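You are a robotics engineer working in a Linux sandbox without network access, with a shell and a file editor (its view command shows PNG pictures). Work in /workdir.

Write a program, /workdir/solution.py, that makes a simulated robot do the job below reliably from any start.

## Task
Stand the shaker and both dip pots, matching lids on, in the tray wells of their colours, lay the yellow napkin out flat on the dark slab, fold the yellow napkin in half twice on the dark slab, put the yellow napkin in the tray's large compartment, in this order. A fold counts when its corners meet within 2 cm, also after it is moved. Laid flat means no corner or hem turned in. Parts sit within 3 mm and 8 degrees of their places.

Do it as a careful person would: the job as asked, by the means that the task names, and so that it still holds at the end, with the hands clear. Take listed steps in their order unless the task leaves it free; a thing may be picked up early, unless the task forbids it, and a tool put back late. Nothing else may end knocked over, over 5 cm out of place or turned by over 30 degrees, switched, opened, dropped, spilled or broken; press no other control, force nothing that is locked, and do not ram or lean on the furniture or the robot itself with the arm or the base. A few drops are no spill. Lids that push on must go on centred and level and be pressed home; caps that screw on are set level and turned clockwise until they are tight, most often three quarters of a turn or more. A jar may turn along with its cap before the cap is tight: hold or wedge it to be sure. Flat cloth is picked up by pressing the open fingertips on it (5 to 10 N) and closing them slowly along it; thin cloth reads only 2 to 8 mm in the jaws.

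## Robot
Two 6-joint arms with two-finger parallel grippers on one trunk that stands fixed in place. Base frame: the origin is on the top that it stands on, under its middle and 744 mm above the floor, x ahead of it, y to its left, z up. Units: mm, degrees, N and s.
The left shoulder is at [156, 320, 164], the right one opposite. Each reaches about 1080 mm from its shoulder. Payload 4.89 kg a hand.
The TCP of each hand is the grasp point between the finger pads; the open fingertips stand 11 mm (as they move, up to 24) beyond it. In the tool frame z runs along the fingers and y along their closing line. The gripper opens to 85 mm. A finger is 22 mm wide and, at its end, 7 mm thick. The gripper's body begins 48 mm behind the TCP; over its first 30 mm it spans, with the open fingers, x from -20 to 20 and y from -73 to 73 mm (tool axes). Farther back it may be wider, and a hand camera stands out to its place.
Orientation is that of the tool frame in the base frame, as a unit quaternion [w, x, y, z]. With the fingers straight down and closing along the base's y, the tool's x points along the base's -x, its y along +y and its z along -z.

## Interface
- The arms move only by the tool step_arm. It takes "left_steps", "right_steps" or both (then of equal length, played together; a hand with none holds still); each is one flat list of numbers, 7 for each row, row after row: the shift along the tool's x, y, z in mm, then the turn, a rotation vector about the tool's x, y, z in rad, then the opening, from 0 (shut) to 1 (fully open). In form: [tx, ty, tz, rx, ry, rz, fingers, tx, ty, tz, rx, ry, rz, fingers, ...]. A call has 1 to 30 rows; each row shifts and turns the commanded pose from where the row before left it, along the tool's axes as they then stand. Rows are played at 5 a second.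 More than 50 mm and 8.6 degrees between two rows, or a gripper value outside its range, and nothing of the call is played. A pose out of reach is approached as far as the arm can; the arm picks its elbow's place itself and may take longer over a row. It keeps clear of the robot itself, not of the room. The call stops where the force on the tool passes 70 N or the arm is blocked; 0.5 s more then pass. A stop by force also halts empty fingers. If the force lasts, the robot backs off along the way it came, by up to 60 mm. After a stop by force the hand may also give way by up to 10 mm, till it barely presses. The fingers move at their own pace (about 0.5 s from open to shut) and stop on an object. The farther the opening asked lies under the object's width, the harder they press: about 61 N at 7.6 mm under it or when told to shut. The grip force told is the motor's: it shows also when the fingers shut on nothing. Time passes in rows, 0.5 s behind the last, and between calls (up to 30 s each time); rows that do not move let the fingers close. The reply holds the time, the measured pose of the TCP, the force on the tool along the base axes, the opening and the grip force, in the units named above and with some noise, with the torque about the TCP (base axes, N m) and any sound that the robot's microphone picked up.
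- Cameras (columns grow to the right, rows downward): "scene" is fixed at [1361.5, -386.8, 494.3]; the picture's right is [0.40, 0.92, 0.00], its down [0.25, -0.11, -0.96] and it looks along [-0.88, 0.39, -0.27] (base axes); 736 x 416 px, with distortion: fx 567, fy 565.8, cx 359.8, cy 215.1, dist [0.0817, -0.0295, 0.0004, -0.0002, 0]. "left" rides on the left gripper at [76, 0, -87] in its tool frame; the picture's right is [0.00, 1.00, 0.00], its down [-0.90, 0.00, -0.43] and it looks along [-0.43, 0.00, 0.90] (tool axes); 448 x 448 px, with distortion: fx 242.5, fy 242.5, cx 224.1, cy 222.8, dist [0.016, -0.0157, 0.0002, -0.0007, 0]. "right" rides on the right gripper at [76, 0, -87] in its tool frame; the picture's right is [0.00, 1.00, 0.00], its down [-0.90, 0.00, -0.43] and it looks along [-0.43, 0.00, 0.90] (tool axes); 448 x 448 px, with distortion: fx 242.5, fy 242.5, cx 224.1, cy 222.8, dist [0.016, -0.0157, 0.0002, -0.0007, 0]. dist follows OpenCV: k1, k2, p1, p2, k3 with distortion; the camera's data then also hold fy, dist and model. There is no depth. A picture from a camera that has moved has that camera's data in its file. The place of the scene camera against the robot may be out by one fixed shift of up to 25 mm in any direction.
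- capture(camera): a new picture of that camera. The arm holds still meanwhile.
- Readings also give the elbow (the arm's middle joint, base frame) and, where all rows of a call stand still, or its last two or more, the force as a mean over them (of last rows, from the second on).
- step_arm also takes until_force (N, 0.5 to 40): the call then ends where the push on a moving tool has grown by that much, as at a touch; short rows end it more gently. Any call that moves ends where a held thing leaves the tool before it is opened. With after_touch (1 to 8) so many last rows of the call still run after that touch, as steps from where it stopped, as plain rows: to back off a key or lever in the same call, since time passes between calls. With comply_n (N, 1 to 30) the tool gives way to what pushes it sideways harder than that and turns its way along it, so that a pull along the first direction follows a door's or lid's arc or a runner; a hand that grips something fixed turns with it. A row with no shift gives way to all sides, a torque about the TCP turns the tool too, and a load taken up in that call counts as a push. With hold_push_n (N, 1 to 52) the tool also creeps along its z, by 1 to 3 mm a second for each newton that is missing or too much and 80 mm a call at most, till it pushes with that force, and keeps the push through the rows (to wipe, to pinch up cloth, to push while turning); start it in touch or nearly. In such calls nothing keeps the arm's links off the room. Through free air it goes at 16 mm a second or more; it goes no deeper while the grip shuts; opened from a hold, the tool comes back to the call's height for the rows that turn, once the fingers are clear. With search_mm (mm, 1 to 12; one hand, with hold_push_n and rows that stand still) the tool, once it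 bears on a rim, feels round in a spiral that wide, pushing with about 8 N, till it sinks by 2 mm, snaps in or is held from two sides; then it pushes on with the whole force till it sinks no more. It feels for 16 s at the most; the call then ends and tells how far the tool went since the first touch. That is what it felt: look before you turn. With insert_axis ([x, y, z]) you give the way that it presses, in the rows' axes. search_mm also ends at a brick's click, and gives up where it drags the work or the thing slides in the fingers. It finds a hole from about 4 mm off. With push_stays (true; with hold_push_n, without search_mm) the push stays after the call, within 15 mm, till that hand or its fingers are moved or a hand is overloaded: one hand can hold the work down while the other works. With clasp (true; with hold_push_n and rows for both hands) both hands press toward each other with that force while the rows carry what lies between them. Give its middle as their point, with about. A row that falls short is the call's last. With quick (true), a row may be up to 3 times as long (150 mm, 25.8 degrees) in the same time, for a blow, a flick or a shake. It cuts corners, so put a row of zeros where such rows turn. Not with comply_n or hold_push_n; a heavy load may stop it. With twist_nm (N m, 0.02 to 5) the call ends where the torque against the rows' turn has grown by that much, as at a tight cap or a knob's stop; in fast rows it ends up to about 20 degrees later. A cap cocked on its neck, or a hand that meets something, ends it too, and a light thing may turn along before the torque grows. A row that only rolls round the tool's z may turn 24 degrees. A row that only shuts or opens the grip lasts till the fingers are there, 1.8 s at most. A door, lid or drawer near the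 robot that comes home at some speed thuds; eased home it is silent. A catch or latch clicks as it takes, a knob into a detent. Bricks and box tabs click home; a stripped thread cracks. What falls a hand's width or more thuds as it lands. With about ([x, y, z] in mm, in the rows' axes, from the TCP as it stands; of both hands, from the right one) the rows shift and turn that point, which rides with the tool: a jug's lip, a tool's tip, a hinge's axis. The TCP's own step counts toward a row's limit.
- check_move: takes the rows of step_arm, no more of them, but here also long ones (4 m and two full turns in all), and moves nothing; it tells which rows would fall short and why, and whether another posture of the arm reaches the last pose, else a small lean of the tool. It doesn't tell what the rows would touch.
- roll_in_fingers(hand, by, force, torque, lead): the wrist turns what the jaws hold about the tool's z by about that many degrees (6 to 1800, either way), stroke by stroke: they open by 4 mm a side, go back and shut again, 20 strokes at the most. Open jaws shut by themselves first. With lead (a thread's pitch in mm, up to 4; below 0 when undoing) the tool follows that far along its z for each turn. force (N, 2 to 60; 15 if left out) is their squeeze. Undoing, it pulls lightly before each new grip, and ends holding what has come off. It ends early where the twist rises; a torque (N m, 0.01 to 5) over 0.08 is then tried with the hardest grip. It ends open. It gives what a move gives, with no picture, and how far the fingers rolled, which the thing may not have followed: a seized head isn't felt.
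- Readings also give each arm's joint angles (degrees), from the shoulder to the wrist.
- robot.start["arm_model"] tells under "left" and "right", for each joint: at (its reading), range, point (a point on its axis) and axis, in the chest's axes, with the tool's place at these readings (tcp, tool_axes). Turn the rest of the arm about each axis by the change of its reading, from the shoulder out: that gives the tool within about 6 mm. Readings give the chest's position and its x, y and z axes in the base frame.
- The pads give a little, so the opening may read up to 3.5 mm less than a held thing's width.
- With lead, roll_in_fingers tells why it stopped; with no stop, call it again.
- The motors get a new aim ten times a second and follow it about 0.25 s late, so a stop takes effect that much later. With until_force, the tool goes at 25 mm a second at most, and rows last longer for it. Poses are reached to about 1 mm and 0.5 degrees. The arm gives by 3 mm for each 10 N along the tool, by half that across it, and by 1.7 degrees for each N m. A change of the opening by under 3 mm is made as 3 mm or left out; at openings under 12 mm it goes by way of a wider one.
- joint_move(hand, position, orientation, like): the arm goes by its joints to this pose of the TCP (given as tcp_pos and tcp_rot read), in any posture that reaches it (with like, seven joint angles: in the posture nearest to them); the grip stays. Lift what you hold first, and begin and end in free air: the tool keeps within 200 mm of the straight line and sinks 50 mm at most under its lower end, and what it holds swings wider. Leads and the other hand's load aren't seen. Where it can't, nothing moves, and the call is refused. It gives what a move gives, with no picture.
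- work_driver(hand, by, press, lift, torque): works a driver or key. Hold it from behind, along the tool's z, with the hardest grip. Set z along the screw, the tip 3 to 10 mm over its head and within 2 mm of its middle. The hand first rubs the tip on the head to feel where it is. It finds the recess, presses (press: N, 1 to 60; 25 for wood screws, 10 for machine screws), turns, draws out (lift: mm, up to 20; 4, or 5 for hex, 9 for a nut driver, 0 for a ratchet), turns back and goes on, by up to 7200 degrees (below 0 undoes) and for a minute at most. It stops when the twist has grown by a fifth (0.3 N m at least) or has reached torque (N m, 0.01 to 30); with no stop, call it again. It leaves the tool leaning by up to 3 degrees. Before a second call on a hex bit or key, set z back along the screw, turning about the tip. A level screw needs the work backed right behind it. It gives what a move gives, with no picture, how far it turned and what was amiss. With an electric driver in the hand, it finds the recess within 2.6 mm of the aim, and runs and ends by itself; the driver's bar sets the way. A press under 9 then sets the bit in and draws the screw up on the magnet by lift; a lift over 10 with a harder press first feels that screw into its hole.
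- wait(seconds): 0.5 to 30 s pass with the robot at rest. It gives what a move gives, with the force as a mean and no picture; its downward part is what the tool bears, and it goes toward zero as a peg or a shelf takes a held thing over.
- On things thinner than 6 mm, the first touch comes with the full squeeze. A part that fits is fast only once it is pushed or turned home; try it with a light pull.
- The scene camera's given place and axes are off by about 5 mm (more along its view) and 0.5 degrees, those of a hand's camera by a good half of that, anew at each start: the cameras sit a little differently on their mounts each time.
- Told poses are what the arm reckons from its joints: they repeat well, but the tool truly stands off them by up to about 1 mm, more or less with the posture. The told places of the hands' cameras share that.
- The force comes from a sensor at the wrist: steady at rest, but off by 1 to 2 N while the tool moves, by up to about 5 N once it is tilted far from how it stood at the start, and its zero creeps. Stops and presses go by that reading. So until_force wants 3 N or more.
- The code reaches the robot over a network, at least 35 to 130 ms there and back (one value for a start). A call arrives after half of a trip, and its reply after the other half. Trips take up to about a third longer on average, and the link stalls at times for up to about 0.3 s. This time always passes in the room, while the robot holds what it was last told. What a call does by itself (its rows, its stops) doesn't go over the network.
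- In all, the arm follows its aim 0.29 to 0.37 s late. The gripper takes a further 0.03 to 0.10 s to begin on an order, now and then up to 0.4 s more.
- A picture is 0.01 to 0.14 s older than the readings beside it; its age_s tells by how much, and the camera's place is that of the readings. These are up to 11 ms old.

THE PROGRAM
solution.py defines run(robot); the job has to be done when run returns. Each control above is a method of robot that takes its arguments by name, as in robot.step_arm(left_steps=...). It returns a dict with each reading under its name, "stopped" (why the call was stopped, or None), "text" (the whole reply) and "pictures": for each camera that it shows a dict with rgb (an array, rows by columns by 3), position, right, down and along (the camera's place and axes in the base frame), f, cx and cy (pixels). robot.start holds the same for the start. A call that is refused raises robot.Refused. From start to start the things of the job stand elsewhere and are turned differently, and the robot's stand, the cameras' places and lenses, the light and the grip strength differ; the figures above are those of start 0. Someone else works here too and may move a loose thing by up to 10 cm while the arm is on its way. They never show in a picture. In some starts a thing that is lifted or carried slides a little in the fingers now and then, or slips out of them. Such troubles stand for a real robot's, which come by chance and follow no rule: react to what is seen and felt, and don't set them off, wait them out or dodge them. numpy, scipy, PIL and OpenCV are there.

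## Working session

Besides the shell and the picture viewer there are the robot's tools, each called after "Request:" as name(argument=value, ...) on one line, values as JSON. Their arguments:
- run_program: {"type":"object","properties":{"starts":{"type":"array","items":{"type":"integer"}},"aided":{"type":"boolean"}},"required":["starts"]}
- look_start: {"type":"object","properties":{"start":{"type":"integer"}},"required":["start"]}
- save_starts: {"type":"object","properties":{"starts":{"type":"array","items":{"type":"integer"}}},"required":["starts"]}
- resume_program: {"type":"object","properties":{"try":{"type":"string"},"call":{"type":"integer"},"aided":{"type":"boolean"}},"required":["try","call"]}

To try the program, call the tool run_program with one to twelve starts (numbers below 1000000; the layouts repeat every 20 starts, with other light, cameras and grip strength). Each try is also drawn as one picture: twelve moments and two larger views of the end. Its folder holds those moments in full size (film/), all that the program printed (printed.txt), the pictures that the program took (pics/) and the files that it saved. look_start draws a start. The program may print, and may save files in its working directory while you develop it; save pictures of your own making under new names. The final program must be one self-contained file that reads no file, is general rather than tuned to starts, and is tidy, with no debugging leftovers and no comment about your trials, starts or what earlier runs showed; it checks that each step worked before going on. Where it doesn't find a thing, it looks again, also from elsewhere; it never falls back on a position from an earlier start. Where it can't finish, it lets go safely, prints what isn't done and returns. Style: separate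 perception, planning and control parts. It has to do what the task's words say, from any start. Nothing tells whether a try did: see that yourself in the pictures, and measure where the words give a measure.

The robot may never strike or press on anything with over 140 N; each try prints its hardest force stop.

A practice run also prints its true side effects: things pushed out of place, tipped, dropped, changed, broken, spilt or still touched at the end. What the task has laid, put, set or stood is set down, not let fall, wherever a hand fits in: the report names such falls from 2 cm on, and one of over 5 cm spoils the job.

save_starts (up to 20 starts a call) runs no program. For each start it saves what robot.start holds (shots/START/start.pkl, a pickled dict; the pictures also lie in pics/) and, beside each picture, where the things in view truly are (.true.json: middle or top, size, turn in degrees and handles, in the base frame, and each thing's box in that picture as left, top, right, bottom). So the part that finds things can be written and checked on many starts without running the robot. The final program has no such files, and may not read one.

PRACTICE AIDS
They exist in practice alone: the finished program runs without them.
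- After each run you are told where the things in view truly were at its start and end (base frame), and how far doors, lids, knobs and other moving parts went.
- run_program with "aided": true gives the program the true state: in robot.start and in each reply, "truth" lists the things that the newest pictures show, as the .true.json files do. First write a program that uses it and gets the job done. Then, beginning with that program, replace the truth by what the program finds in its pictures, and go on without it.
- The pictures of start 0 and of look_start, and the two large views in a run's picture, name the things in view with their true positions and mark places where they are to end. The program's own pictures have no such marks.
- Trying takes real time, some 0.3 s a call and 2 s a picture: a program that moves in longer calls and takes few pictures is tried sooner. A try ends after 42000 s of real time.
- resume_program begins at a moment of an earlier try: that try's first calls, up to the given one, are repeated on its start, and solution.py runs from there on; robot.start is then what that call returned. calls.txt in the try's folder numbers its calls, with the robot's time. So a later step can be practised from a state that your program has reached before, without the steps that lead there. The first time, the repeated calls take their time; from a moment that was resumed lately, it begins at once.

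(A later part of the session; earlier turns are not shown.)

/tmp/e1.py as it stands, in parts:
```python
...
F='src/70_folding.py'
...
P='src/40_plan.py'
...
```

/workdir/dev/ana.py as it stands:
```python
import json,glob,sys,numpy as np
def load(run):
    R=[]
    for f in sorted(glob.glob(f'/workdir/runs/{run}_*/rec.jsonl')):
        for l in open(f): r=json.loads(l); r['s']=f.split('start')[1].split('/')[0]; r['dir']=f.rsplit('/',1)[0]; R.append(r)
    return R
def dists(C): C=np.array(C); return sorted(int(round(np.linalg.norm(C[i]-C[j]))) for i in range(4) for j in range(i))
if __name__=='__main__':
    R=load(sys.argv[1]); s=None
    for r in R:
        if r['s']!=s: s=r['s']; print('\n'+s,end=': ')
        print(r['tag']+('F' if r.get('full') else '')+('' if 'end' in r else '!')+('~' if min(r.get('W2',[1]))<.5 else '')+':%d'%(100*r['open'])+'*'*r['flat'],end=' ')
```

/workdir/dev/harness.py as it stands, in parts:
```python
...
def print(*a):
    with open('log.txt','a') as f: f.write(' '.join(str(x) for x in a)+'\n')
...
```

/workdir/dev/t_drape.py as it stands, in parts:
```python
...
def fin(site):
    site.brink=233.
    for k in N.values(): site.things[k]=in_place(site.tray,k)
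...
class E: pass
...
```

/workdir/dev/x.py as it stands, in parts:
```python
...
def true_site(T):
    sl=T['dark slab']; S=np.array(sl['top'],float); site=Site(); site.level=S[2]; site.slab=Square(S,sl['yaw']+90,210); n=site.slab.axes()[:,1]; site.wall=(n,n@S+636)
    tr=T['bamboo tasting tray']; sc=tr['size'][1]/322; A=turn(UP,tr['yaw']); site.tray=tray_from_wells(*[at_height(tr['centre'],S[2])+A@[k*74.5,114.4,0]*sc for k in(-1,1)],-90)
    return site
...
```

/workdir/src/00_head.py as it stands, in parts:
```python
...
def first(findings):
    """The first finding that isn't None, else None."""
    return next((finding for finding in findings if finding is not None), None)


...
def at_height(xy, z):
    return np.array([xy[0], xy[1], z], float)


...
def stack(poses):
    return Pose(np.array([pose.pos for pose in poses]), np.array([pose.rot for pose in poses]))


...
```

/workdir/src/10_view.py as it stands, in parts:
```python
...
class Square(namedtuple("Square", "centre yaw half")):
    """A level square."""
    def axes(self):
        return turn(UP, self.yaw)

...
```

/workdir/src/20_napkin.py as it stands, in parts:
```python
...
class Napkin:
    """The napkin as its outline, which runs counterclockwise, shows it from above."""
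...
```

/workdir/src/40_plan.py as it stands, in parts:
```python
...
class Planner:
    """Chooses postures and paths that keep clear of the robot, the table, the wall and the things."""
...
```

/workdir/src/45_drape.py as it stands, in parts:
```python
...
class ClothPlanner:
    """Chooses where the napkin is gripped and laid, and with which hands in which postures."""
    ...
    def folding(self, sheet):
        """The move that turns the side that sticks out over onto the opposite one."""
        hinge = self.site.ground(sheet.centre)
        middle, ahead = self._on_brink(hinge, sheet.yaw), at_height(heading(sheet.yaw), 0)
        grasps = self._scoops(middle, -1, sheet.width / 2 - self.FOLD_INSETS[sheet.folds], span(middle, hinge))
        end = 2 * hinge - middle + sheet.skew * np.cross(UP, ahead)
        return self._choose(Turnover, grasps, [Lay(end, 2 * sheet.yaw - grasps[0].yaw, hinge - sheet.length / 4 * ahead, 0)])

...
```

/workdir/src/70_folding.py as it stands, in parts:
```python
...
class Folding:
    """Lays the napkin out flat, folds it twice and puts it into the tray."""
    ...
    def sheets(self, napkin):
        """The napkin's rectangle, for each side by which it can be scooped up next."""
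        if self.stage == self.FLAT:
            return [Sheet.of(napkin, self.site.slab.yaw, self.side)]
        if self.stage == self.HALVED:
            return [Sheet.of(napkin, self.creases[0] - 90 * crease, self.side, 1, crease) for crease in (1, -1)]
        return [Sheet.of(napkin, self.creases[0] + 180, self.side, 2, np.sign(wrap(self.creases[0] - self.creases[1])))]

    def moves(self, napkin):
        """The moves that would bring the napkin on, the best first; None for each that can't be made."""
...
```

```bash
cd /workdir && cat src/30_kin.py src/40_plan.py
```

```text
# ======================================================================================
# Planning: the arms
# ======================================================================================

SHOULDER = np.array([60.0, -420.0, 164.0])  # of the right arm; the left arm is its mirror image
MIRROR = {"right": np.array([1.0, 1.0, 1.0]), "left": np.array([1.0, -1.0, 1.0])}
UPPER_ARM, FOREARM, WRIST_DROP, WRIST_SIDE, ARM_SIDE, HAND_LENGTH = 425.0, 392.0, 100.0, 127.0, 134.0, 242.0
JOINT_RANGE = np.array([[-170, 170], [-95, 112], [2, 161.5], [-66, 273], [-170, 170], [-175, 175]], float)
CAMERA_MOUNT = np.array([76.0, 0.0, -87.0])
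TRUNK = capsules([((0, 0, 0), (0, 0, 40), 50), ((-80, 0, 95), (55, 0, 95), 27), ((-80, 0, 102), (-80, 0, 102), 32),
                  ((-5, 0, 100), (-170, 0, 800), 18)])
STAND, MOVING, OUTER, ARM, WRIST, HAND, FINGERS = np.s_[:3, 2:, 4:, :8, 5:8, 8:, 12:]


def arm_joints(hand, pose):
    """Joint angles for poses of the TCP (elbow up); NaN where out of reach."""
    mirror = MIRROR[hand]
    x_tool, z_tool = pose.rot[..., 0] * mirror, pose.rot[..., 2] * mirror
    wrist = pose.pos * mirror - HAND_LENGTH * z_tool - SHOULDER
    with np.errstate(invalid="ignore", divide="ignore"):
        q1 = np.arctan2(wrist[..., 1], wrist[..., 0]) - np.arcsin(ARM_SIDE / np.hypot(wrist[..., 0], wrist[..., 1]))
        out = np.stack([np.cos(q1), np.sin(q1), 0 * q1], -1)
        side = np.cross(UP, out)
        drop = unit(np.cross(z_tool, side))
        fore_end = wrist - WRIST_DROP * drop
        r, z = dot(fore_end, out), fore_end[..., 2]
        q3 = np.arccos((r * r + z * z - UPPER_ARM ** 2 - FOREARM ** 2) / (2 * UPPER_ARM * FOREARM))
    q2 = np.arctan2(r, z) - np.arctan2(FOREARM * np.sin(q3), UPPER_ARM + FOREARM * np.cos(q3))
    q4 = q2 + q3 + np.pi - (np.arctan2(dot(drop, out), drop[..., 2]) + np.pi / 2) % (2 * np.pi)
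    q5 = np.arccos(np.clip(dot(z_tool, side), -1, 1))
    q6 = np.arctan2(dot(x_tool, np.cross(drop, z_tool)), -dot(x_tool, drop))
    return np.degrees(np.stack([wrap(q1, 2 * np.pi), q2, q3, q4, q5, q6], -1))


def arm_shape(hand, joints, opening=FULL_OPENING):
    """The TCP's pose and the arm's links, from its base to the fingers, for sets of joint angles."""
    q1, q2, q3, q4, q5, q6 = np.moveaxis(np.radians(joints), -1, 0)[..., None]
    out = np.concatenate([np.cos(q1), np.sin(q1), 0 * q1], -1)
    side = np.cross(UP, out)
    upper, fore, drop = (np.sin(a) * out + np.cos(a) * UP for a in (q2, q2 + q3, q2 + q3 + np.pi / 2 - q4))
    z_tool = np.cos(q5) * side + np.sin(q5) * np.cross(side, drop)
    x_tool = np.sin(q6) * np.cross(drop, z_tool) - np.cos(q6) * drop
    y_tool = np.cross(z_tool, x_tool)
    shoulder = SHOULDER + 0 * out
    elbow = shoulder + UPPER_ARM * upper
    fore_end = elbow + FOREARM * fore + (ARM_SIDE - WRIST_SIDE) * side
    wrist = fore_end + WRIST_DROP * drop + WRIST_SIDE * side
    tcp = wrist + HAND_LENGTH * z_tool
    opening = np.asarray(opening)[..., None]
    knuckle, tip = (28 + 0.28 * opening) * y_tool, (opening / 2 + 2) * y_tool
    camera, box = tcp + 76 * x_tool - 95 * z_tool, tcp - 55 * x_tool - 95 * z_tool
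    tips = tcp + (tip_reach(opening) - 11) * z_tool
    links = capsules([
        (shoulder - 164 * UP, shoulder + 10 * UP, 72),
        (shoulder + 38 * side, shoulder + 158 * side, 60),
        (shoulder + 138 * side, shoulder + 138 * side + 400 * upper, 50),
        (elbow + 27 * side, elbow + 147 * side, 55),
        (elbow + 7 * side, fore_end, 38),
        (fore_end - 20 * side, fore_end + 120 * side, 40),
        (wrist - 110 * drop, wrist + 10 * drop, 40),
        (wrist - 20 * z_tool, tcp - 142 * z_tool, 40),
        (tcp - 142 * z_tool, tcp - 110 * z_tool, 38),
        (camera, camera, 28),
        (box, box, 25),
        (tcp - 55 * z_tool - knuckle, tcp - 55 * z_tool + knuckle, 22),
        (tips + tip, tcp - 35 * z_tool + tip + 12 * y_tool, 12),
        (tips - tip, tcp - 35 * z_tool - tip - 12 * y_tool, 12)])
    mirror = MIRROR[hand]
    x_tool, z_tool = x_tool * mirror, z_tool * mirror
    pose = Pose(tcp * mirror, np.stack([x_tool, np.cross(z_tool, x_tool), z_tool], -1))
    return pose, Capsules(links.starts * mirror, links.ends * mirror, links.radii)


def own_room(joints, links):
    """How much room (mm) postures leave to the arm itself, the trunk, the joints' ends and singular postures."""
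    lift, bend, pitch = np.moveaxis(np.radians(joints[..., 1:4]), -1, 0)
    wrist_reach = UPPER_ARM * np.sin(lift) + FOREARM * np.sin(lift + bend) + WRIST_DROP * np.cos(lift + bend - pitch)
    return np.min([stand_room(links, links), gap(part(links, np.s_[2:12]), TRUNK) - 14, gap(part(links, FINGERS), TRUNK) - 6,
                   4 * np.minimum(joints - JOINT_RANGE[:, 0], JOINT_RANGE[:, 1] - joints).min(-1) - 12,
                   4 * (joints[..., 2] - 16), 4 * (65 - abs(joints[..., 4] - 90)), wrist_reach - 90], axis=0)


def stand_room(links, stand_links):
    """The room of a wrist and hand to an arm's stand, round which the robot keeps a wide berth."""
    wrist, hand = (gap(part(links, which), part(stand_links, STAND)) for which in (WRIST, HAND))
    return np.minimum(wrist - 30, (hand - 24) / 2)


def mutual_room(links, other_links):
    """How much room the two arms leave to each other."""
    return np.min([gap(part(links, ARM), other_links) - 15, gap(links, part(other_links, ARM)) - 15,
                   stand_room(links, other_links), gap(part(links, HAND), part(other_links, HAND)) - 4], axis=0)


TRAVEL_HEIGHT = 125.0
GRIP_TILTS = (0, 15, 30, 45, 55)
GRIP_MARGIN = 24.0


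def grip_line(thing, rot, level):
    """The poses by which a hand comes down on a thing: to look at it, over it, just clear of it and holding it."""
    shape, along = thing.shape, rot[:, 2]
    pad = thing.foot + (shape.tips + 11 * abs(rot[2, 0]) - 10 * along[2]) * UP
    hold = pad - (tip_reach(shape.width) - 10) * along
    near = hold + 26 * UP
    sight = rot @ unit([max(rot[2, 0] / along[2], -0.22), 0, 1])
    lens_on_foot = thing.foot - rot @ CAMERA_MOUNT
    look = lens_on_foot - sight * max(255 + shape.tips, (lens_on_foot[2] - level - TRAVEL_HEIGHT - 35) / sight[2])
    return [Pose(place, rot) for place in (look, near + 55 * unit(UP - along), near, hold)]


def view_cone(pose, target):
    """The space through which a hand's camera sees a place and its surroundings."""
    lens = pose.pos + pose.rot @ CAMERA_MOUNT
    centres = [lens + share * (target - lens) for share in (0.3, 0.55, 0.8)]
    return capsules([(centre, centre, 0.42 * np.linalg.norm(centre - lens)) for centre in centres])


class Planner:
    """Chooses postures and paths that keep clear of the robot, the table, the wall and the things."""

    def __init__(self, site):
        self.site = site
        self.random = np.random.default_rng(0)
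        self.unreached = []

    def room(self, hand, joints, opening=FULL_OPENING, other=None, travelling=False, things=None):
        """Room (mm) of postures to everything known, and to the other arm if its joint angles are given."""
        links = arm_shape(hand, np.nan_to_num(joints), opening)[1]
        moving = part(links, MOVING)
        ends = np.array(moving[:2])
        lows = (ends[..., 2] - self.site.level if travelling else self.site.over_table(ends)).min(0) - moving.radii
        rooms = [own_room(joints, links), self.site.over_background(np.linspace(*ends[..., 0, :], 12)).min(0) - 0.8 * moving.radii[0],
                 lows[..., 1:].min(-1) - TRAVEL_HEIGHT if travelling else 4 * (lows[..., :-2].min(-1) - 12)]
        if self.site.wall is not None:
            normal, distance = self.site.wall
            rooms.append(distance - 15 - ((ends @ normal).max(0) + moving.radii).max(-1))
        if other is not None:
            rooms.append(mutual_room(links, arm_shape(OTHER[hand], np.nan_to_num(other), opening)[1]))
        if things is not None:
            rooms.append(2 * gap(moving, things))
        rooms += [np.where(self.effort(joints, posture) < 14, -1, np.inf) for side, posture in self.unreached if side == hand]
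        return np.nan_to_num(np.min(np.broadcast_arrays(*rooms), axis=0), nan=-999.0)

    @staticmethod
    def effort(start, goal):
        return np.linalg.norm((goal - start) * [1, 1, 1, 0.6, 0.6, 0.4], axis=-1)

    def route(self, hand, start, goal, other):
        """Postures that lead from start to goal, straight or by way of others; None if there is no way."""
        least = min(self.room(hand, np.array([start, goal]), other=other, travelling=True).min() - 2, 5)

        def clear(a, b):
            steps = np.linspace(a, b, int(abs(b - a).max() / 2.5) + 2)
            return self.room(hand, steps, other=other, travelling=True).min() >= least

        if clear(start, goal):
            return [start, goal]
        spread = self.random.uniform(0.3, 1.5, (600, 1)) * [25, 20, 30, 20, 10, 50]
        ways = start + self.random.uniform(0, 1, (600, 6)) * (goal - start) + self.random.normal(0, spread)
        places = arm_shape(hand, ways)[0].pos
        ways = ways[(self.room(hand, ways, other=other, travelling=True) > 10)
                    & (places[:, 0] > 0) & (abs(places[:, 1]) < 780) & (places[:, 2] < 650)]
        ways = ways[np.argsort(self.effort(start, ways) + self.effort(ways, goal))][:120]
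        firsts, lasts = [], []
        for way in ways:
            first, last = clear(start, way), clear(way, goal)
            if first and last:
                return [start, way, goal]
            firsts += [way] * int(first)
            lasts += [way] * int(last)
        return next(([start, a, b, goal] for a, b in itertools.product(firsts[:15], lasts[:15]) if clear(a, b)), None)

    def rests(self, hand, roll=0.0):
        """Raised postures in which an arm can wait."""
        rests = np.array([[swing, lift, bend, lift + bend, 90, roll] for swing in range(-90, 21, 15)
                          for lift, bend in ((-15, 100), (0, 80), (15, 50))], float)
        return rests[self.room(hand, rests, travelling=True) > 5]

    def room_from_resting(self, hand, work):
        """The room that the other arm can leave to each row of postures by waiting in the right place."""
        links = arm_shape(hand, np.nan_to_num(work))[1]
        return np.max([mutual_room(links, arm_shape(OTHER[hand], rest)[1]).min(-1) for rest in self.rests(OTHER[hand])], axis=0)

    def best_rest(self, hand, joints, work, cone):
        """Where an arm waits while the other takes the postures `work`, and perhaps looks through a cone."""
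        rests = np.vstack([joints, self.rests(hand, joints[5])])
        rooms = mutual_room(arm_shape(OTHER[hand], work)[1], arm_shape(hand, rests[:, None])[1])
        worth = np.minimum(rooms, 60).mean(-1) + 4 * np.minimum(rooms.min(-1), 30)
        if cone is not None:
            worth += 0.5 * np.minimum(gap(part(arm_shape(hand, rests)[1], OUTER), cone), 20)
        return rests[np.argmax(worth - 0.1 * self.effort(joints, rests))]

    def view_pose(self, hand, target, distance, joints, rots, sight):
        """The handiest pose from which a hand's camera sees a place, with no part of its arm or the trunk between.

        `sight` is the angle between the fingers and the line of sight.
        """
        lenses = target - distance * rots @ turn([0, 1, 0], -sight) @ UP
        poses = Pose(lenses - rots @ CAMERA_MOUNT, rots)
        postures = arm_joints(hand, poses)
        ray = capsules([(lenses, target + 0 * lenses, 25)])
        arm = part(arm_shape(hand, np.nan_to_num(postures))[1], ARM)
        rooms = np.min([self.room(hand, postures), self.room(hand, postures, travelling=True),
                        self.room_from_resting(hand, postures[:, None]), gap(ray, arm), gap(ray, TRUNK)], axis=0)
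        if rooms.max() < 3:
            return None
        worth = np.minimum(rooms, 25) - 0.15 * self.effort(joints, np.nan_to_num(postures))
        best = np.argmax(np.where(rooms < 3, -np.inf, worth))
        return Pose(poses.pos[best], rots[best])

    def best_grip(self, hand, thing, tilt, joints):
        """The best way to hold a thing where it stands with a given tilt: its worth, orientation and posture."""
        lines = [grip_line(thing, tool_rot(yaw, tilt), self.site.level) for yaw in range(0, 360, 10)]
        postures = arm_joints(hand, stack([stack(line) for line in lines]))
        others = self.site.obstacles(apart_from=thing)
        rooms = self.room(hand, postures, thing.shape.width + GRIP_MARGIN, things=others).min(-1)
        usable = rooms > 1
        if usable.any():
            rooms[usable] = np.minimum(rooms[usable], self.room_from_resting(hand, postures[usable]))
        worth = np.where(rooms > 1, np.minimum(rooms, 24) - 0.3 * tilt - 0.03 * self.effort(joints, postures[:, 0]), -np.inf)
        best = worth.argmax()
        return worth[best], lines[best][0].rot, postures[best, 0]

    def transfer(self, thing, foot, joints):
        """The hand, of those in `joints`, and its two orientations that best bring a thing to a place; None if none can."""
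        best, most = None, -np.inf
        for tilt, hand in itertools.product(GRIP_TILTS, joints):
            if most > 2 * (24 - 0.3 * tilt):
                break
            taking, take_rot, posture = self.best_grip(hand, thing, tilt, joints[hand])
            if np.isfinite(taking):
                putting, put_rot, _ = self.best_grip(hand, thing._replace(foot=foot), tilt, posture)
                if taking + putting > most:
                    best, most = (hand, take_rot, put_rot), taking + putting
        return best
```

```bash
cd /workdir && cat dev/td.sh; cat dev/t_drape.py 2>/dev/null; cat dev/data.py | head -60; cat dev/an4.py | head -20
```

```text
cd /workdir/dev; (python3 t_drape.py 'range(10)' > /tmp/a 2>&1 & python3 t_drape.py 'range(10,20)' > /tmp/b 2>&1; wait); cat /tmp/a /tmp/b | sed 's/@0//g; s/Tu180/Tu/'
from t_plan import *
def fin(site):
    site.brink=233.
    for k in N.values(): site.things[k]=in_place(site.tray,k)
def f(d,site):
    if not d: return '-'
    return '%d%s%s'%(round(wrap(d.lay.yaw-site.slab.yaw)),{30:'~~',40:'~'}.get(abs(d.grasp.lean),''),''.join('' if not h.tilt and len(d.holds)>1 else k[0]+str(abs(h.tilt)//15) for k,h in d.holds.items()))+('' if d.leans==d.LEANS[0] else '^%d'%d.LEANS.index(d.leans))
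H=lambda y:at_height(heading(y),0)
def rect(c,yaw,d,w):
    C=[c[:2]+turn(UP,yaw)[:2,:2]@[a*d/2,b*w/2] for a,b in((1,-1),(1,1),(-1,1),(-1,-1),(1,-1))]
    return Napkin(np.vstack([np.linspace(p,q,int(span(p,q)),endpoint=False) for p,q in zip(C,C[1:])]))
class E: pass
def kite(T):
    import json
    r=json.loads(open('/workdir/runs/033_start1200/rec.jsonl').readline()); O=np.array(r['outline']); O=np.stack([O,(O+np.roll(O,-1,0))/2],1).reshape(-1,2); A=np.array(r['C1'])[:,:2]; B=np.array(T['yellow napkin']['own_corners'])[:,:2]
    return Napkin((O-A[1])@turn(UP,bearing(B[3]-B[1])-bearing(A[3]-A[1]))[:2,:2].T+B[1])
if __name__=='__main__':
  for s in eval(sys.argv[1]):
    site,st,T=true_site(s); fin(site); e=E(); e.arms=None; e.site=site; e.planner=Planner(site); F=Folding(e); sl=site.slab; t0=time.time(); o=[]
    nap=kite(T)
    for i in range(11):
        t1=time.time(); m=first(F.moves(nap)); o+=[type(m).__name__[:2]+(f(m,site).replace('-180','180') if not isinstance(m,Slide) else '')+('' if not m or isinstance(m,(Stow,Turnover)) else '@%d'%round((m.lay.centre-sl.centre)@sl.axes()[:,1]))+('(%ds)'%(time.time()-t1) if time.time()-t1>8 else '')]
        if not m or isinstance(m,Stow): break
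        F.note(m); F.stage+=type(m) not in(Slide,Spread)
        if isinstance(m,Slide) and not F.stage and not m.grasp.half: nap=Napkin(nap.outline+m.lay.centre[:2]-nap.centre); continue
        nap=rect(m.lay.centre,sl.yaw+90*(F.stage==2 and isinstance(m,Turnover)),(320,320,320,165)[F.stage],(320,320,165,165)[F.stage])
    print(s,*o,'%.0fs'%(time.time()-t0),flush=True)
import pickle,glob,re,numpy as np,cv2,sys,os
def caps(d):
    tags={int(m[1]):m[2] for m in re.finditer(r'^tag (\d+) (.*)$',open(d+'/log.txt').read(),re.M)}
    out=[]
    for f in sorted(glob.glob(d+'/cap*.pk')):
        c=pickle.load(open(f,'rb')); c['n']=int(f[-6:-3]); c['tag']=tags.get(c['n'],''); out.append(c)
    return out
def src():
    G={}; exec(compile(''.join(open(f).read() for f in sorted(glob.glob('/workdir/src/*.py'))),'src','exec'),G); return G
def mont(ims,cols,out='/tmp/m.png',sc=1):
    ims=[cv2.resize(np.ascontiguousarray(i),None,fx=sc,fy=sc,interpolation=cv2.INTER_AREA if sc<1 else cv2.INTER_CUBIC) for i in ims]
    h=max(i.shape[0] for i in ims); w=max(i.shape[1] for i in ims)
    ims=[np.pad(i,((0,h-i.shape[0]),(0,w-i.shape[1]),(0,0))) for i in ims]; ims+=[ims[0]*0]*(-len(ims)%cols)
    cv2.imwrite(out,np.vstack([np.hstack(ims[k:k+cols]) for k in range(0,len(ims),cols)])[...,::-1])
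def label(im,t):
    im=np.ascontiguousarray(im).copy(); cv2.putText(im,str(t),(3,16),0,0.55,(0,255,255),1); return im
if __name__=='__main__':
    C=caps(sys.argv[1]); sel=eval(sys.argv[4]) if len(sys.argv)>4 else range(999)
    mont([label(c['pic']['rgb'],'%d %s %s'%(c['n'],c['cam'][0],c['tag'])) for c in C if c['n'] in sel],int(sys.argv[2]),sc=float(sys.argv[3]))
def views(d,G,cal=None):
    cal=cal or pickle.load(open('/workdir/dev/cal.pk','rb'))[d]; s=G['Square'](*cal[:3]); m=cal[3]; C=caps(d); T={}
    W={h:G['table_white']([G['View'](c['pic'],m[h]) for c in C if c['cam']==h and c['tag']=='cal'],s) for h in m}
    for c in C:
        T.update(c['truth']); h=c['cam']; p=c['pic']
        if 'left_joint angles' in c['read']:
            L={k:G['arm_shape'](k,np.delete(c['read'][k+'_joint angles'],2))[1] for k in m}; parts=[G['part'](L[h],G['ARM']),L[G['OTHER'][h]]]
        else:
            R=np.stack([p['right'],p['down'],p['along']],-1)@np.array([[0,1,0],[-.9026,0,-.4305],[-.4305,0,.9026]])
            parts=[G['part'](G['arm_shape'](h,G['arm_joints'](h,G['Pose'](p['position']-R@[76,0,-87],R)))[1],G['ARM'])]
        c['v']=G['View'](p,m[h],W[h],G['joined'](*parts,G['TRUNK']))
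    return s,C,T
def state(d,G):
    """slab, mounts, whites of a run (from eyes.pk or recomputed), and the caps with views"""
    C=caps(d)
    if os.path.exists(d+'/eyes.pk'): s,m,W=pickle.load(open(d+'/eyes.pk','rb')); s=G['Square'](*s)
    else:
        P=[(c['cam'],c['pic']) for c in C[1:9]]; s,m=G['calibrate'](P,G['find_slab'](G['View'](C[0]['pic'])))
        W={h:G['table_white']([G['View'](p,m[h]) for k,p in P if k==h],s) for h in m}; pickle.dump((tuple(s),m,W),open(d+'/eyes.pk','wb'))
    def view(c):
        h=c['cam']; L={k:G['arm_shape'](k,np.delete(c['read'][k+'_joint angles'],2))[1] for k in m}
        return G['View'](c['pic'],m[h],W[h],G['joined'](G['part'](L[h],G['ARM']),L[G['OTHER'][h]],G['TRUNK']))
    return s,C,view
"""corners relative to the grasp before (fwd,left), hanging (fwd,left,down), laid (back,left)"""
from ana import *
def ax(y): y=np.radians(y); return np.array([[np.cos(y),-np.sin(y),0],[np.sin(y),np.cos(y),0],[0,0,1]])
F=lambda A:' '.join(','.join('%d'%round(x) for x in p) for p in A)
def rel(r):
    g,l=r['grasp'],r['lay']; B=(np.array(r['C0'])-g['middle'])@ax(g['yaw']); H=(np.array(r['Ch'])-np.mean(r['Ph'],0))@ax(l['yaw']); L=(np.array(r['C1'])-l['end'])@ax(l['yaw']); return B,H,L
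if __name__=='__main__':
  for r in load(sys.argv[1]):
    if r['tag']==sys.argv[2] and 'Ch' in r and (len(sys.argv)<4 or r['s'] in sys.argv[3]):
        B,H,L=rel(r); print(r['s'],'T%d'%((r['lay']['yaw']-r['grasp']['yaw']+180)%360-180),'B',F(B[:,:2]),'| H',F(H*[1,1,-1]),'| L',F(L[:,:2]*[-1,1]))
```

```bash
cd /workdir && time bash dev/td.sh; cat dev/t_plan.py | head -20
```

```text
0 Sp90r2 Sl(11s) Fl90l2^1@40 Sl@40 Tur2l1^4 Sl@81 Tu180r1l1^4 Sl@96 St-27l0 26s
1 Sp-80l1r2@-28 Sl@-28 Fl5l2 Sl Tul2^1 Sl@-91 Tu180r1l1 Sl@-106 St-78l0^1 16s
2 Sp90r2 Sl Fl85l2r1@-28 Sl@-28 Tul2^1 Sl@-94 Tu180r1l1^1 Sl@-109 St-79l1^1 21s
3 Sp100r1l1 Sl Fl0l2@-28 Sl@-28 Tul1 Sl@-119 Tu180l2 Sl@-109 St-7l1 16s
4 Sp100r1l1 Sl Fl85l2r1@-28 Sl@-28 Tul1^1 Sl@-120 Tu180l2 Sl@-109 St-22l0 16s
5 Sp110r1l1 Sl Fl-85^2@28 Sl@28 Tu^2 Sl@-88 Tu180l2^1 Sl@-103 St-5l1 22s
6 Sp90r1l2 Sl Fl-85^1 Sl Tul1^2 Sl@-92 Tu180r1l1^1 Sl@-106 St-84l0 16s
7 Sp90l2r1 Sl Fl90^1 Sl Tur2 Sl@91 Tu180r1l1^2 Sl@106 St-5l1^2 19s
8 Sl Sp90r2 Sl Fl5l2@-28 Sl@-28 Tur1l2 Sl@-119 Tu180r1l1 Sl@-109 St-14l1 16s
9 Sp90r2 Sl Fl90l2r1 Sl Tul1^1 Sl@-92 Tu180l2 Sl@-106 St-96l1 15s
10 Sp90r1l1 Sl Fl85l2r1 Sl Tul1 Sl@-91 Tu180l2^1 Sl@-106 St-101l1 15s
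11 Sp90r2 Sl Fl0l2@-28 Sl@-28 Tul1^1 Sl@-120 Tu180l2 Sl@-109 St-1l0 14s
12 Sp90l2 Sl Fl-85l1^1@-28 Sl@-28 Tul2^1 Sl@-119 Tu180r1l1^2 Sl@-109 St-56l1^1 16s
13 Sp90r2 Sl Fl0l2@-28 Sl@-28 Tur1l1 Sl@-119 Tu180r1l2 Sl@-109 St-98l1 16s
14 Sp100r1l1 Sl Fl-90^1@28 Sl@28 Tul1^1 Sl@-63 Tu180r1l1^1 Sl@-78 St-29l1 14s
15 Sp100l2 Sl Fl-85l1r2 Sl Tur1 Sl@91 Tu180r2 Sl@106 St-72l1^2 17s
16 Sp90r1l1^2 Sl Fl-5l1r1@-28 Sl@-3 Tur2^2 Sl@-69 Tu180r1l2^3 Sl@-84 St-86r1 22s
17 Sp90r2 Sl Fl-85 Sl@-25 Tul2 Sl@-116 Tu180r1l1^1 Sl@-106 St20l0^2 17s
18 Sp90r1l1 Sl Fl85l1^1 Sl Tul1 Sl@-92 Tu180l2 Sl@-106 St-83l1 16s
19 Sp90r2 Sl Fl90l1@-28 Sl@-28 Tur1^1 Sl@63 Tu180r2^1 Sl@78 St13r2 16s
import sys,time; sys.path.insert(0,'dev'); from data import *; from lay import layout
G=src(); globals().update(G)
N={'pepper shaker':('grey','shaker'),'salsa pot':('red','pot'),'guacamole pot':('green','pot'),'salsa pot lid':('red','lid'),'guacamole pot lid':('green','lid')}
def true_site(s):
    T,st=layout(s); sl=T.get('dark slab',{'top':[282,66,-5],'yaw':-95}); S=np.array(sl['top'],float); site=Site(); site.level=S[2]; site.slab=Square(S,sl['yaw']+90,210); n=site.slab.axes()[:,1]; site.wall=(n,n@S+636)
    tr=T['bamboo tasting tray']; sc=tr['size'][1]/322; A=turn(UP,tr['yaw']); site.tray=tray_from_wells(*[at_height(tr['centre'],S[2])+A@[k*74.5,114.4,0]*sc for k in(-1,1)],-90)
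    for n,k in N.items(): site.things[k]=Thing(*k,at_height(T[n]['centre'],S[2]),sc)
    return site,st,T
if __name__=='__main__':
  for s in range(20):
    site,st,T=true_site(s); pl=Planner(site); J={h:np.delete(st[h+'_joint angles'],2) for h in HANDS}; o=[]; t0=time.time()
    f=lambda p:'%s%d'%(p[0][0],round(np.degrees(np.arccos(min(1,-p[1][2,2]))))) if p else 'NONE'
    for k in N.values():
        th=site.things[k]; goal=(site.things[k[0],'pot'] if k[1]=='lid' else site.tray.wells[k[0]]).seat(); p=pl.transfer(th,goal,J)
        sp=site.slab.centre+site.slab.axes()@[120,-120,0]
        o.append(f(p) if p else f(pl.transfer(th,sp,J))+'>'+f(pl.transfer(th._replace(foot=sp),goal,J))); site.things[k]=th._replace(foot=goal)
    print(s,*o,'%.1fs'%(time.time()-t0),len(pl.rests('left')))
real	3m3.735s
user	5m42.237s
sys	0m1.155s
```

```bash
cd /workdir/dev && cat > t_f2.py <<'E'
from t_drape import *
from ana import load
def nap(r): O=np.array(r['outline']); return Napkin(np.stack([O,(O+np.roll(O,-1,0))/2],1).reshape(-1,2))
for run,s in (('037','2003'),('037','2158'),('037','2135'),('035','1716')):
    R=[r for r in load(run) if r['s']==s]; site,st,T=true_site(int(s)%20); fin(site)
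    for r in R:
        if r['tag'] not in('f1','a'): continue
        site.slab=Square(np.array(r['slab'][0]),*r['slab'][1:]); site.level=site.slab.centre[2]; site.brink=r['brink']
        e=E(); e.arms=None; e.site=site; e.planner=Planner(site); F=Folding(e); F.stage=2; F.side=r['side']; F.creases=r['creases']; n=nap(r); P=ClothPlanner(e.planner); sl=site.slab
        if r['tag']=='f1':
            m=first(F.moves(n)); print(s,'f1',[(round(x.length),round(x.width)) for x in F.sheets(n)],'slide to',np.round((m.lay.centre-sl.centre)@sl.axes()),round(m.lay.cost,1))
        else:
            for x in filter(P.sticks_out,F.sheets(n)):
                print('  a',np.round((at_height(x.centre,0)-sl.centre)@sl.axes()),round(x.yaw-sl.yaw,1),round(x.length),round(x.width))
                for lean in (55,48,40,30):
                    P.SCOOP_LEANS=(lean,); m=P.folding(x); print('    ',lean,m and (round(m.worth-.6*lean,1),m.leans,m.holds))
E
python3 t_f2.py
```

```text
2003 f1 [(324, 156), (324, 159)] slide to [  98. -110.    0.] -16.7
  a [  97. -108.    4.] 0.7 321 152
     55 (np.float64(-14.6), (0, 10), {'right': Hold(side=1, turn=-90, tilt=-15), 'left': Hold(side=-1, turn=90, tilt=-15)})
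     48 (np.float64(-14.6), (0, 10), {'right': Hold(side=1, turn=-90, tilt=-15), 'left': Hold(side=-1, turn=90, tilt=-15)})
     40 (np.float64(-6.6), (0, 40), {'right': Hold(side=1, turn=-90, tilt=0), 'left': Hold(side=-1, turn=90, tilt=-30)})
     30 (np.float64(5.4), (0, 40), {'right': Hold(side=1, turn=-90, tilt=0), 'left': Hold(side=-1, turn=90, tilt=-30)})
2158 f1 [(324, 158), (324, 157)] slide to [ 99. -85.   0.] -26.1
  a [ 96. -84.   9.] 0.8 323 155
     55 (np.float64(-15.7), (-10, 0), {'right': Hold(side=1, turn=-90, tilt=-15), 'left': Hold(side=-1, turn=-90, tilt=30)})
     48 (np.float64(-15.7), (-10, 0), {'right': Hold(side=1, turn=-90, tilt=-15), 'left': Hold(side=-1, turn=-90, tilt=30)})
     40 (np.float64(-6.7), (0, 40), {'right': Hold(side=1, turn=-90, tilt=0), 'left': Hold(side=-1, turn=90, tilt=-30)})
     30 (np.float64(0.0), (0, 25), {'right': Hold(side=1, turn=-90, tilt=0), 'left': Hold(side=-1, turn=90, tilt=-30)})
2135 f1 [(318, 153), (318, 154)] slide to [102.  92.   0.] -18.5
  a [102.  94.  10.] -0.9 316 155
     55 (np.float64(-21.2), (-10, 0), {'right': Hold(side=1, turn=-90, tilt=-15), 'left': Hold(side=-1, turn=90, tilt=-15)})
     48 (np.float64(-21.2), (-10, 0), {'right': Hold(side=1, turn=-90, tilt=-15), 'left': Hold(side=-1, turn=90, tilt=-15)})
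     40 (np.float64(-6.7), (0, 40), {'right': Hold(side=1, turn=-90, tilt=-30), 'left': Hold(side=-1, turn=90, tilt=0)})
     30 (np.float64(-5.1), (0, 40), {'right': Hold(side=1, turn=-90, tilt=-30), 'left': Hold(side=-1, turn=90, tilt=15)})
1716 f1 [(323, 148), (323, 153)] slide to [ 98. -62.   0.] 14.1
  a [ 94. -54.   3.] -0.6 321 155
     55 None
     48 None
     40 (np.float64(-26.8), (-10, 0), {'right': Hold(side=1, turn=-90, tilt=15), 'left': Hold(side=-1, turn=90, tilt=-30)})
     30 (np.float64(-22.3), (-10, 0), {'right': Hold(side=1, turn=-90, tilt=15), 'left': Hold(side=-1, turn=90, tilt=-30)})
```

```bash
cd /workdir && cat src/15_things.py
```

```text
# ======================================================================================
# Perception: the tray and the round things
# ======================================================================================

# Each round thing is known by one level circle on it: the shaker's cap, a pot's rim, a lid's edge, a well's ring.
# These are the proportions of the set; its size is measured on the tray. `seat` is the height at which
# what goes into or onto it comes to stand, `tips` and `width` tell where the fingers hold it.
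Shape = namedtuple("Shape", "radius circle height girth seat tips width")
SHAPES = {
    "shaker": Shape(radius=17.4, circle=56.5, height=58.5, girth=24.5, seat=0.0, tips=46.0, width=35.0),
    "pot": Shape(radius=27.3, circle=40.5, height=41.0, girth=27.3, seat=35.5, tips=19.0, width=54.6),
    "lid": Shape(radius=27.3, circle=8.5, height=26.5, girth=27.3, seat=0.0, tips=16.0, width=15.0),
    "well": Shape(radius=29.8, circle=12.5, height=15.0, girth=29.8, seat=6.0, tips=0.0, width=0.0),
}
WELL_COLOURS = ("red", "grey", "green")
WELL_PITCH, WELLS_TO_COMPARTMENT, COMPARTMENT_HALF = 74.5, 158.0, 110.0

Tray = namedtuple("Tray", "wells compartment scale")


class Thing(namedtuple("Thing", "colour kind foot scale")):
    """A round thing that stands on the place `foot`."""

    @property
    def key(self):
        return self.colour, self.kind

    @property
    def shape(self):
        return Shape(*(self.scale * np.array(SHAPES[self.kind])))

    def circle(self):
        return self.foot + self.shape.circle * UP

    def seat(self):
        return self.foot + self.shape.seat * UP


def spokes(count):
    return np.c_[heading(np.arange(count) * 360 / count).T, np.zeros(count)]


def roundness(colours, radii):
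    """For each cell and radius (in cells): how much of a circle round it shows as an edge, and how much is in view."""
    tones = cv2.GaussianBlur(tone(colours), (3, 3), 0.7)
    dx, dy = np.gradient(tones, axis=(0, 1))
    power = (dx * dx + dy * dy).sum(-1) + 0.002
    edges = [np.nan_to_num(field.sum(-1) / power) for field in (dx * dx - dy * dy, 2 * dx * dy)]
    reach = int(max(radii)) + 3
    x, y = np.mgrid[-reach:reach + 1, -reach:reach + 1]
    doubled, found = 2 * np.arctan2(y, x), []
    for radius in radii:
        ring = np.exp(-((np.hypot(x, y) - radius) / 0.8) ** 2)
        ring /= ring.sum()
        found.append(cv2.filter2D(edges[0], -1, ring * np.cos(doubled)) + cv2.filter2D(edges[1], -1, ring * np.sin(doubled)))
    return np.array(found), cv2.filter2D(np.isfinite(power).astype(np.float32), -1, ring)


def disc(radius):
    return np.uint8(np.hypot(*np.mgrid[-int(radius):int(radius) + 1, -int(radius):int(radius) + 1]) <= radius)


def disc_mean(values, radius):
    return cv2.filter2D(np.nan_to_num(values).astype(np.float32), -1, disc(radius) / disc(radius).sum())


def circle_scores(views, grid, radius, colour, sizes=(0.97, 1.03)):
    """How well all views agree on a circle of about this radius, filled with this colour, at each place of a grid."""
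    cell = grid[1, 0, 0] - grid[0, 0, 0]
    total, weight = 0.0, 0.35
    for view in views:
        colours = view.colours(grid)
        rounds, shown = roundness(colours, radius / cell * np.array(sizes))
        filled = ramp(disc_mean(tint(colours, colour), 0.9 * radius / cell), 0.15, 0.7)
        total, weight = total + (0.15 * shown + 0.85 * rounds) * filled, weight + shown
    return (total / weight).max(0)


def dark_body_scores(views, grid, radius):
    """How surely the slanted views show a dark body standing on each place of a grid."""
    total, weight = 0.1, 0.2
    for view in views:
        sight = view.origin - grid
        colours = view.colours(grid + 0.8 * radius * (UP + unit(sight * [1, 1, 0])))
        light = colours.mean(-1)
        trust = ramp(np.hypot(sight[..., 0], sight[..., 1]) / sight[..., 2], 0.15, 0.4) * np.isfinite(light)
        dark = ramp(light / np.nanpercentile(view.rgb, 90), 0.7, 0.45) * tint(colours, "grey")
        total, weight = total + trust * np.nan_to_num(dark), weight + trust
    return total / weight


def peaks(scores, grid, apart, count):
    """The best places of a score map with their scores, best first."""
    scores, found = scores.copy(), []
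    for _ in range(count):
        cell = np.unravel_index(scores.argmax(), scores.shape)
        found.append((grid[cell], scores[cell]))
        scores[np.linalg.norm(grid - grid[cell], axis=-1) < apart] = -1
    return found


def centre_of_rings(view, centre, radius):
    """The place near a guess round which a rim looks most alike in all directions."""
    rim = (np.arange(0.8 * radius, 1.13 * radius, 0.5)[:, None, None] * spokes(60)).reshape(-1, 3)
    for reach, step in ((4.8, 0.8), (0.8, 0.2)):
        centres = level_grid(centre, reach, step, centre[2]).reshape(-1, 3)
        tones = tone(view.colours(centres[:, None] + rim)).reshape(len(centres), -1, 60, 3)
        steps = np.nan_to_num(tones[:, 2:] - tones[:, :-2])
        steps /= np.linalg.norm(steps, axis=-1, keepdims=True) + 0.3
        centre = centres[(steps.mean(2) ** 2).sum((1, 2)).argmax()]
    return centre


def likely_things(views, grid, barred, colour, kind, scale):
    """Where on a grid a thing may stand, the likeliest place first. `barred` marks the cells where it can't."""
    shape = Thing(colour, kind, None, scale).shape
    scores = circle_scores(views, grid + shape.circle * UP, shape.radius, colour)
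    if kind == "shaker":
        scores += circle_scores(views, grid + 6 * UP, shape.girth, colour)
        scores *= dark_body_scores(views, grid, shape.girth) / 2
    return [Thing(colour, kind, place, scale) for place, score in peaks(scores * ~barred, grid, 40, 3) if score > 0.25]


def measure_thing(view, thing, reach=14.0):
    """The thing as a close view from above shows it, within `reach` of where it is thought to be; None if it isn't there."""
    grid = level_grid(thing.foot, reach + 45, 1.2, thing.circle()[2])
    near = np.linalg.norm(grid - thing.circle(), axis=-1) < reach
    (centre, score), = peaks(circle_scores([view], grid, thing.shape.radius, thing.colour, (0.96, 1.0, 1.04)) * near, grid, 1, 1)
    centre = centre_of_rings(view, centre, thing.shape.radius)
    if score < 0.42 or thing.kind not in ("shaker", kind_by_rim(view, centre, thing.shape.radius, thing.colour)):
        return None
    return thing._replace(foot=at_height(centre, thing.foot[2]))


def sits_level(view, lid):
    """Whether a lid's knob stands over its middle; the more slanted the view, the less it can tell."""
    top, sight = lid.foot + (lid.shape.height - 1) * UP, unit(view.origin - lid.foot)
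    return span(centre_of_rings(view, top, lid.shape.width / 2), top) < max(1.3, 14 * span(sight, UP))


def kind_by_rim(view, centre, radius, colour):
    """A well has a wooden ring; a pot's rim has its colour and is lighter than its inside; a lid is all alike."""
    inner, rim = np.nan_to_num(view.colours(centre + radius * np.array([0.7, 0.93])[:, None, None] * spokes(36))) + 1
    if tint(rim, "wood").mean() > tint(rim, colour).mean():
        return "well"
    return "pot" if np.median(inner.max(-1) / rim.max(-1)) < 0.85 else "lid"


def find_tray(views, grid, pattern, kinds):
    """The tray, known by the `kinds` of things on top at its outer wells and by the wooden floor beside them."""
    level = grid[0, 0, 2]
    wood = np.nan_to_num(np.fmax.reduce([tint(view.colours(grid), "wood") for view in views]))

    def places_of(colour):
        scores = [circle_scores(views, grid + (top.circle()[2] - level) * UP,
                                top.shape.radius * (0.85 if top.kind == "well" else 1.0), colour, (0.92, 1.0, 1.08))
                  for top in pile_at(pattern, colour) if top.kind in kinds]
        return peaks(np.max(scores, axis=0), grid, 30, 5)

    best, least = None, 0.3
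    for (red, red_score), (green, green_score), side in itertools.product(places_of("red"), places_of("green"), (-90, 90)):
        tray = tray_from_wells(red, green, side)
        floor = np.vstack([tray.compartment._replace(half=half).outline(5)[0] for half in (40, 90)])
        cells = (floor - grid[0, 0])[:, :2] / (grid[1, 0, 0] - grid[0, 0, 0])
        score = min(red_score, green_score) * ndimage.map_coordinates(wood, cells.T, order=1).mean()
        if 0.85 < tray.scale < 1.18 and score > least:
            best, least = tray, score
    return best


def tray_from_wells(red, green, side):
    """The tray whose outer wells stand at these places, with the compartment to one side (degrees) of their row."""
    scale, middle, yaw = span(red, green) / (2 * WELL_PITCH), (red + green) / 2, bearing(green - red) + side
    wells = {colour: Thing(colour, "well", foot, scale) for colour, foot in zip(WELL_COLOURS, (red, middle, green))}
    centre = wells["grey"].seat() + at_height(heading(yaw), 0) * WELLS_TO_COMPARTMENT * scale
    return Tray(wells, Square(centre, yaw, COMPARTMENT_HALF * scale), scale)


def in_place(tray, key):
    """A thing as it stands in its place in the tray."""
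    colour, kind = key
    return Thing(colour, kind, holder_of(tray, key).seat(), tray.scale)


def holder_of(tray, key):
    """The well that a thing goes into, or the pot that a lid goes onto."""
    colour, kind = key
    return in_place(tray, (colour, "pot")) if kind == "lid" else tray.wells[colour]


def pile_at(tray, colour):
    """An outer well with all that belongs in it, from the top down."""
    return [in_place(tray, (colour, "lid")), in_place(tray, (colour, "pot")), tray.wells[colour]]


def measure_tray(view, tray):
    """The tray as a close view of its wells shows it; None if they aren't there."""
    tops = [first(measure_thing(view, thing) for thing in pile_at(tray, colour)) for colour in ("red", "green")]
    if not all(tops):
        return None
    red, green = (at_height(top.foot, tray.wells["grey"].foot[2]) for top in tops)
    return tray_from_wells(red, green, 90 * np.sign(wrap(tray.compartment.yaw - bearing(green - red))))


class Site:
    """What is known of the table and the things on it."""

    def __init__(self):
        self.level = 0.0
        self.slab = None
        self.brink = None
        self.wall = None
        self.tray = None
        self.things = {}
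        self.seated = []

    def grid(self):
        """The part of the table's level that the arms can work on."""
        return level_grid((250, 0), (430, 760), 2.5, self.level)

    def ground(self, place):
        """The place on the table, or on the tray's floor, under a place."""
        compartment = self.tray.compartment
        return at_height(place, compartment.centre[2] if compartment.beyond(place) < 0 else self.level)

    def over_table(self, places):
        """How far places lie over the table, or beyond its front edge."""
        beyond = (places - self.slab.centre) @ self.slab.axes()[:, 0] - self.brink if self.brink else -np.inf
        over = places[..., 2] - self.level
        return np.where(np.minimum(over, beyond) > 0, np.hypot(over, beyond), np.maximum(over, beyond))

    def over_background(self, places):
        """How far places lie from the space behind the table, where the cameras don't look and things may stand."""
        before = (places - self.slab.centre) @ self.slab.axes()[:, 0] + 2.15 * self.slab.half if self.slab else places[..., 0] + 130
        return np.maximum(places[..., 2] - self.level - 280, before)

    def on_tray(self, places):
        compartment = self.tray.compartment
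        wells = compartment._replace(centre=(compartment.centre + self.tray.wells["grey"].foot) / 2)
        return np.minimum(compartment.beyond(places), wells.beyond(places) - 10) < 14

    def tray_rims(self):
        """The tray's walls as capsules."""
        centre, half = at_height(self.tray.compartment.centre, self.level + 12), self.tray.compartment.half + 7
        to_wells = at_height(self.tray.wells["grey"].foot - centre, 0)
        across = half * np.cross(UP, unit(to_wells))
        bars = [centre - half * unit(to_wells), centre + half * unit(to_wells), centre + 1.27 * to_wells]
        return capsules([*((bar - across, bar + across, 8) for bar in bars),
                         *((bars[0] + side, bars[2] + side, 8) for side in (across, -across))])

    def obstacles(self, apart_from=None):
        """The things as capsules, leaving out one of them and what it stands on."""
        things = [thing for thing in self.things.values()
                  if apart_from is None or thing.key != apart_from.key and span(thing.foot, apart_from.foot) > 15]
        return capsules([(thing.foot, thing.foot + (thing.shape.height - 0.7 * thing.shape.girth) * UP, thing.shape.girth)
                         for thing in things]) if things else None

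    def free_room(self, places):
        """How far places on the table lie from the robot's feet, the wells and the things."""
        discs = [(np.zeros(2), 50), *((SHOULDER * mirror, 75) for mirror in MIRROR.values()),
                 *((thing.foot, thing.shape.girth) for thing in [*self.tray.wells.values(), *self.things.values()])]
        return np.min([np.linalg.norm(places[..., :2] - centre[:2], axis=-1) - radius for centre, radius in discs], axis=0)


def bare_spots(view, site):
    """Places on the slab with nothing near them, the freest first."""
    grid = level_grid(site.slab.centre, 1.45 * site.slab.half, 4.0, site.level)
    bare = (tint(view.colours(grid), "grey") > 0.5) & (site.slab.beyond(grid) < 25)
    room = np.minimum(4.0 * ndimage.distance_transform_edt(bare), site.free_room(grid))
    return [place for place, free in peaks(room, grid, 70, 5) if free > 45]
```

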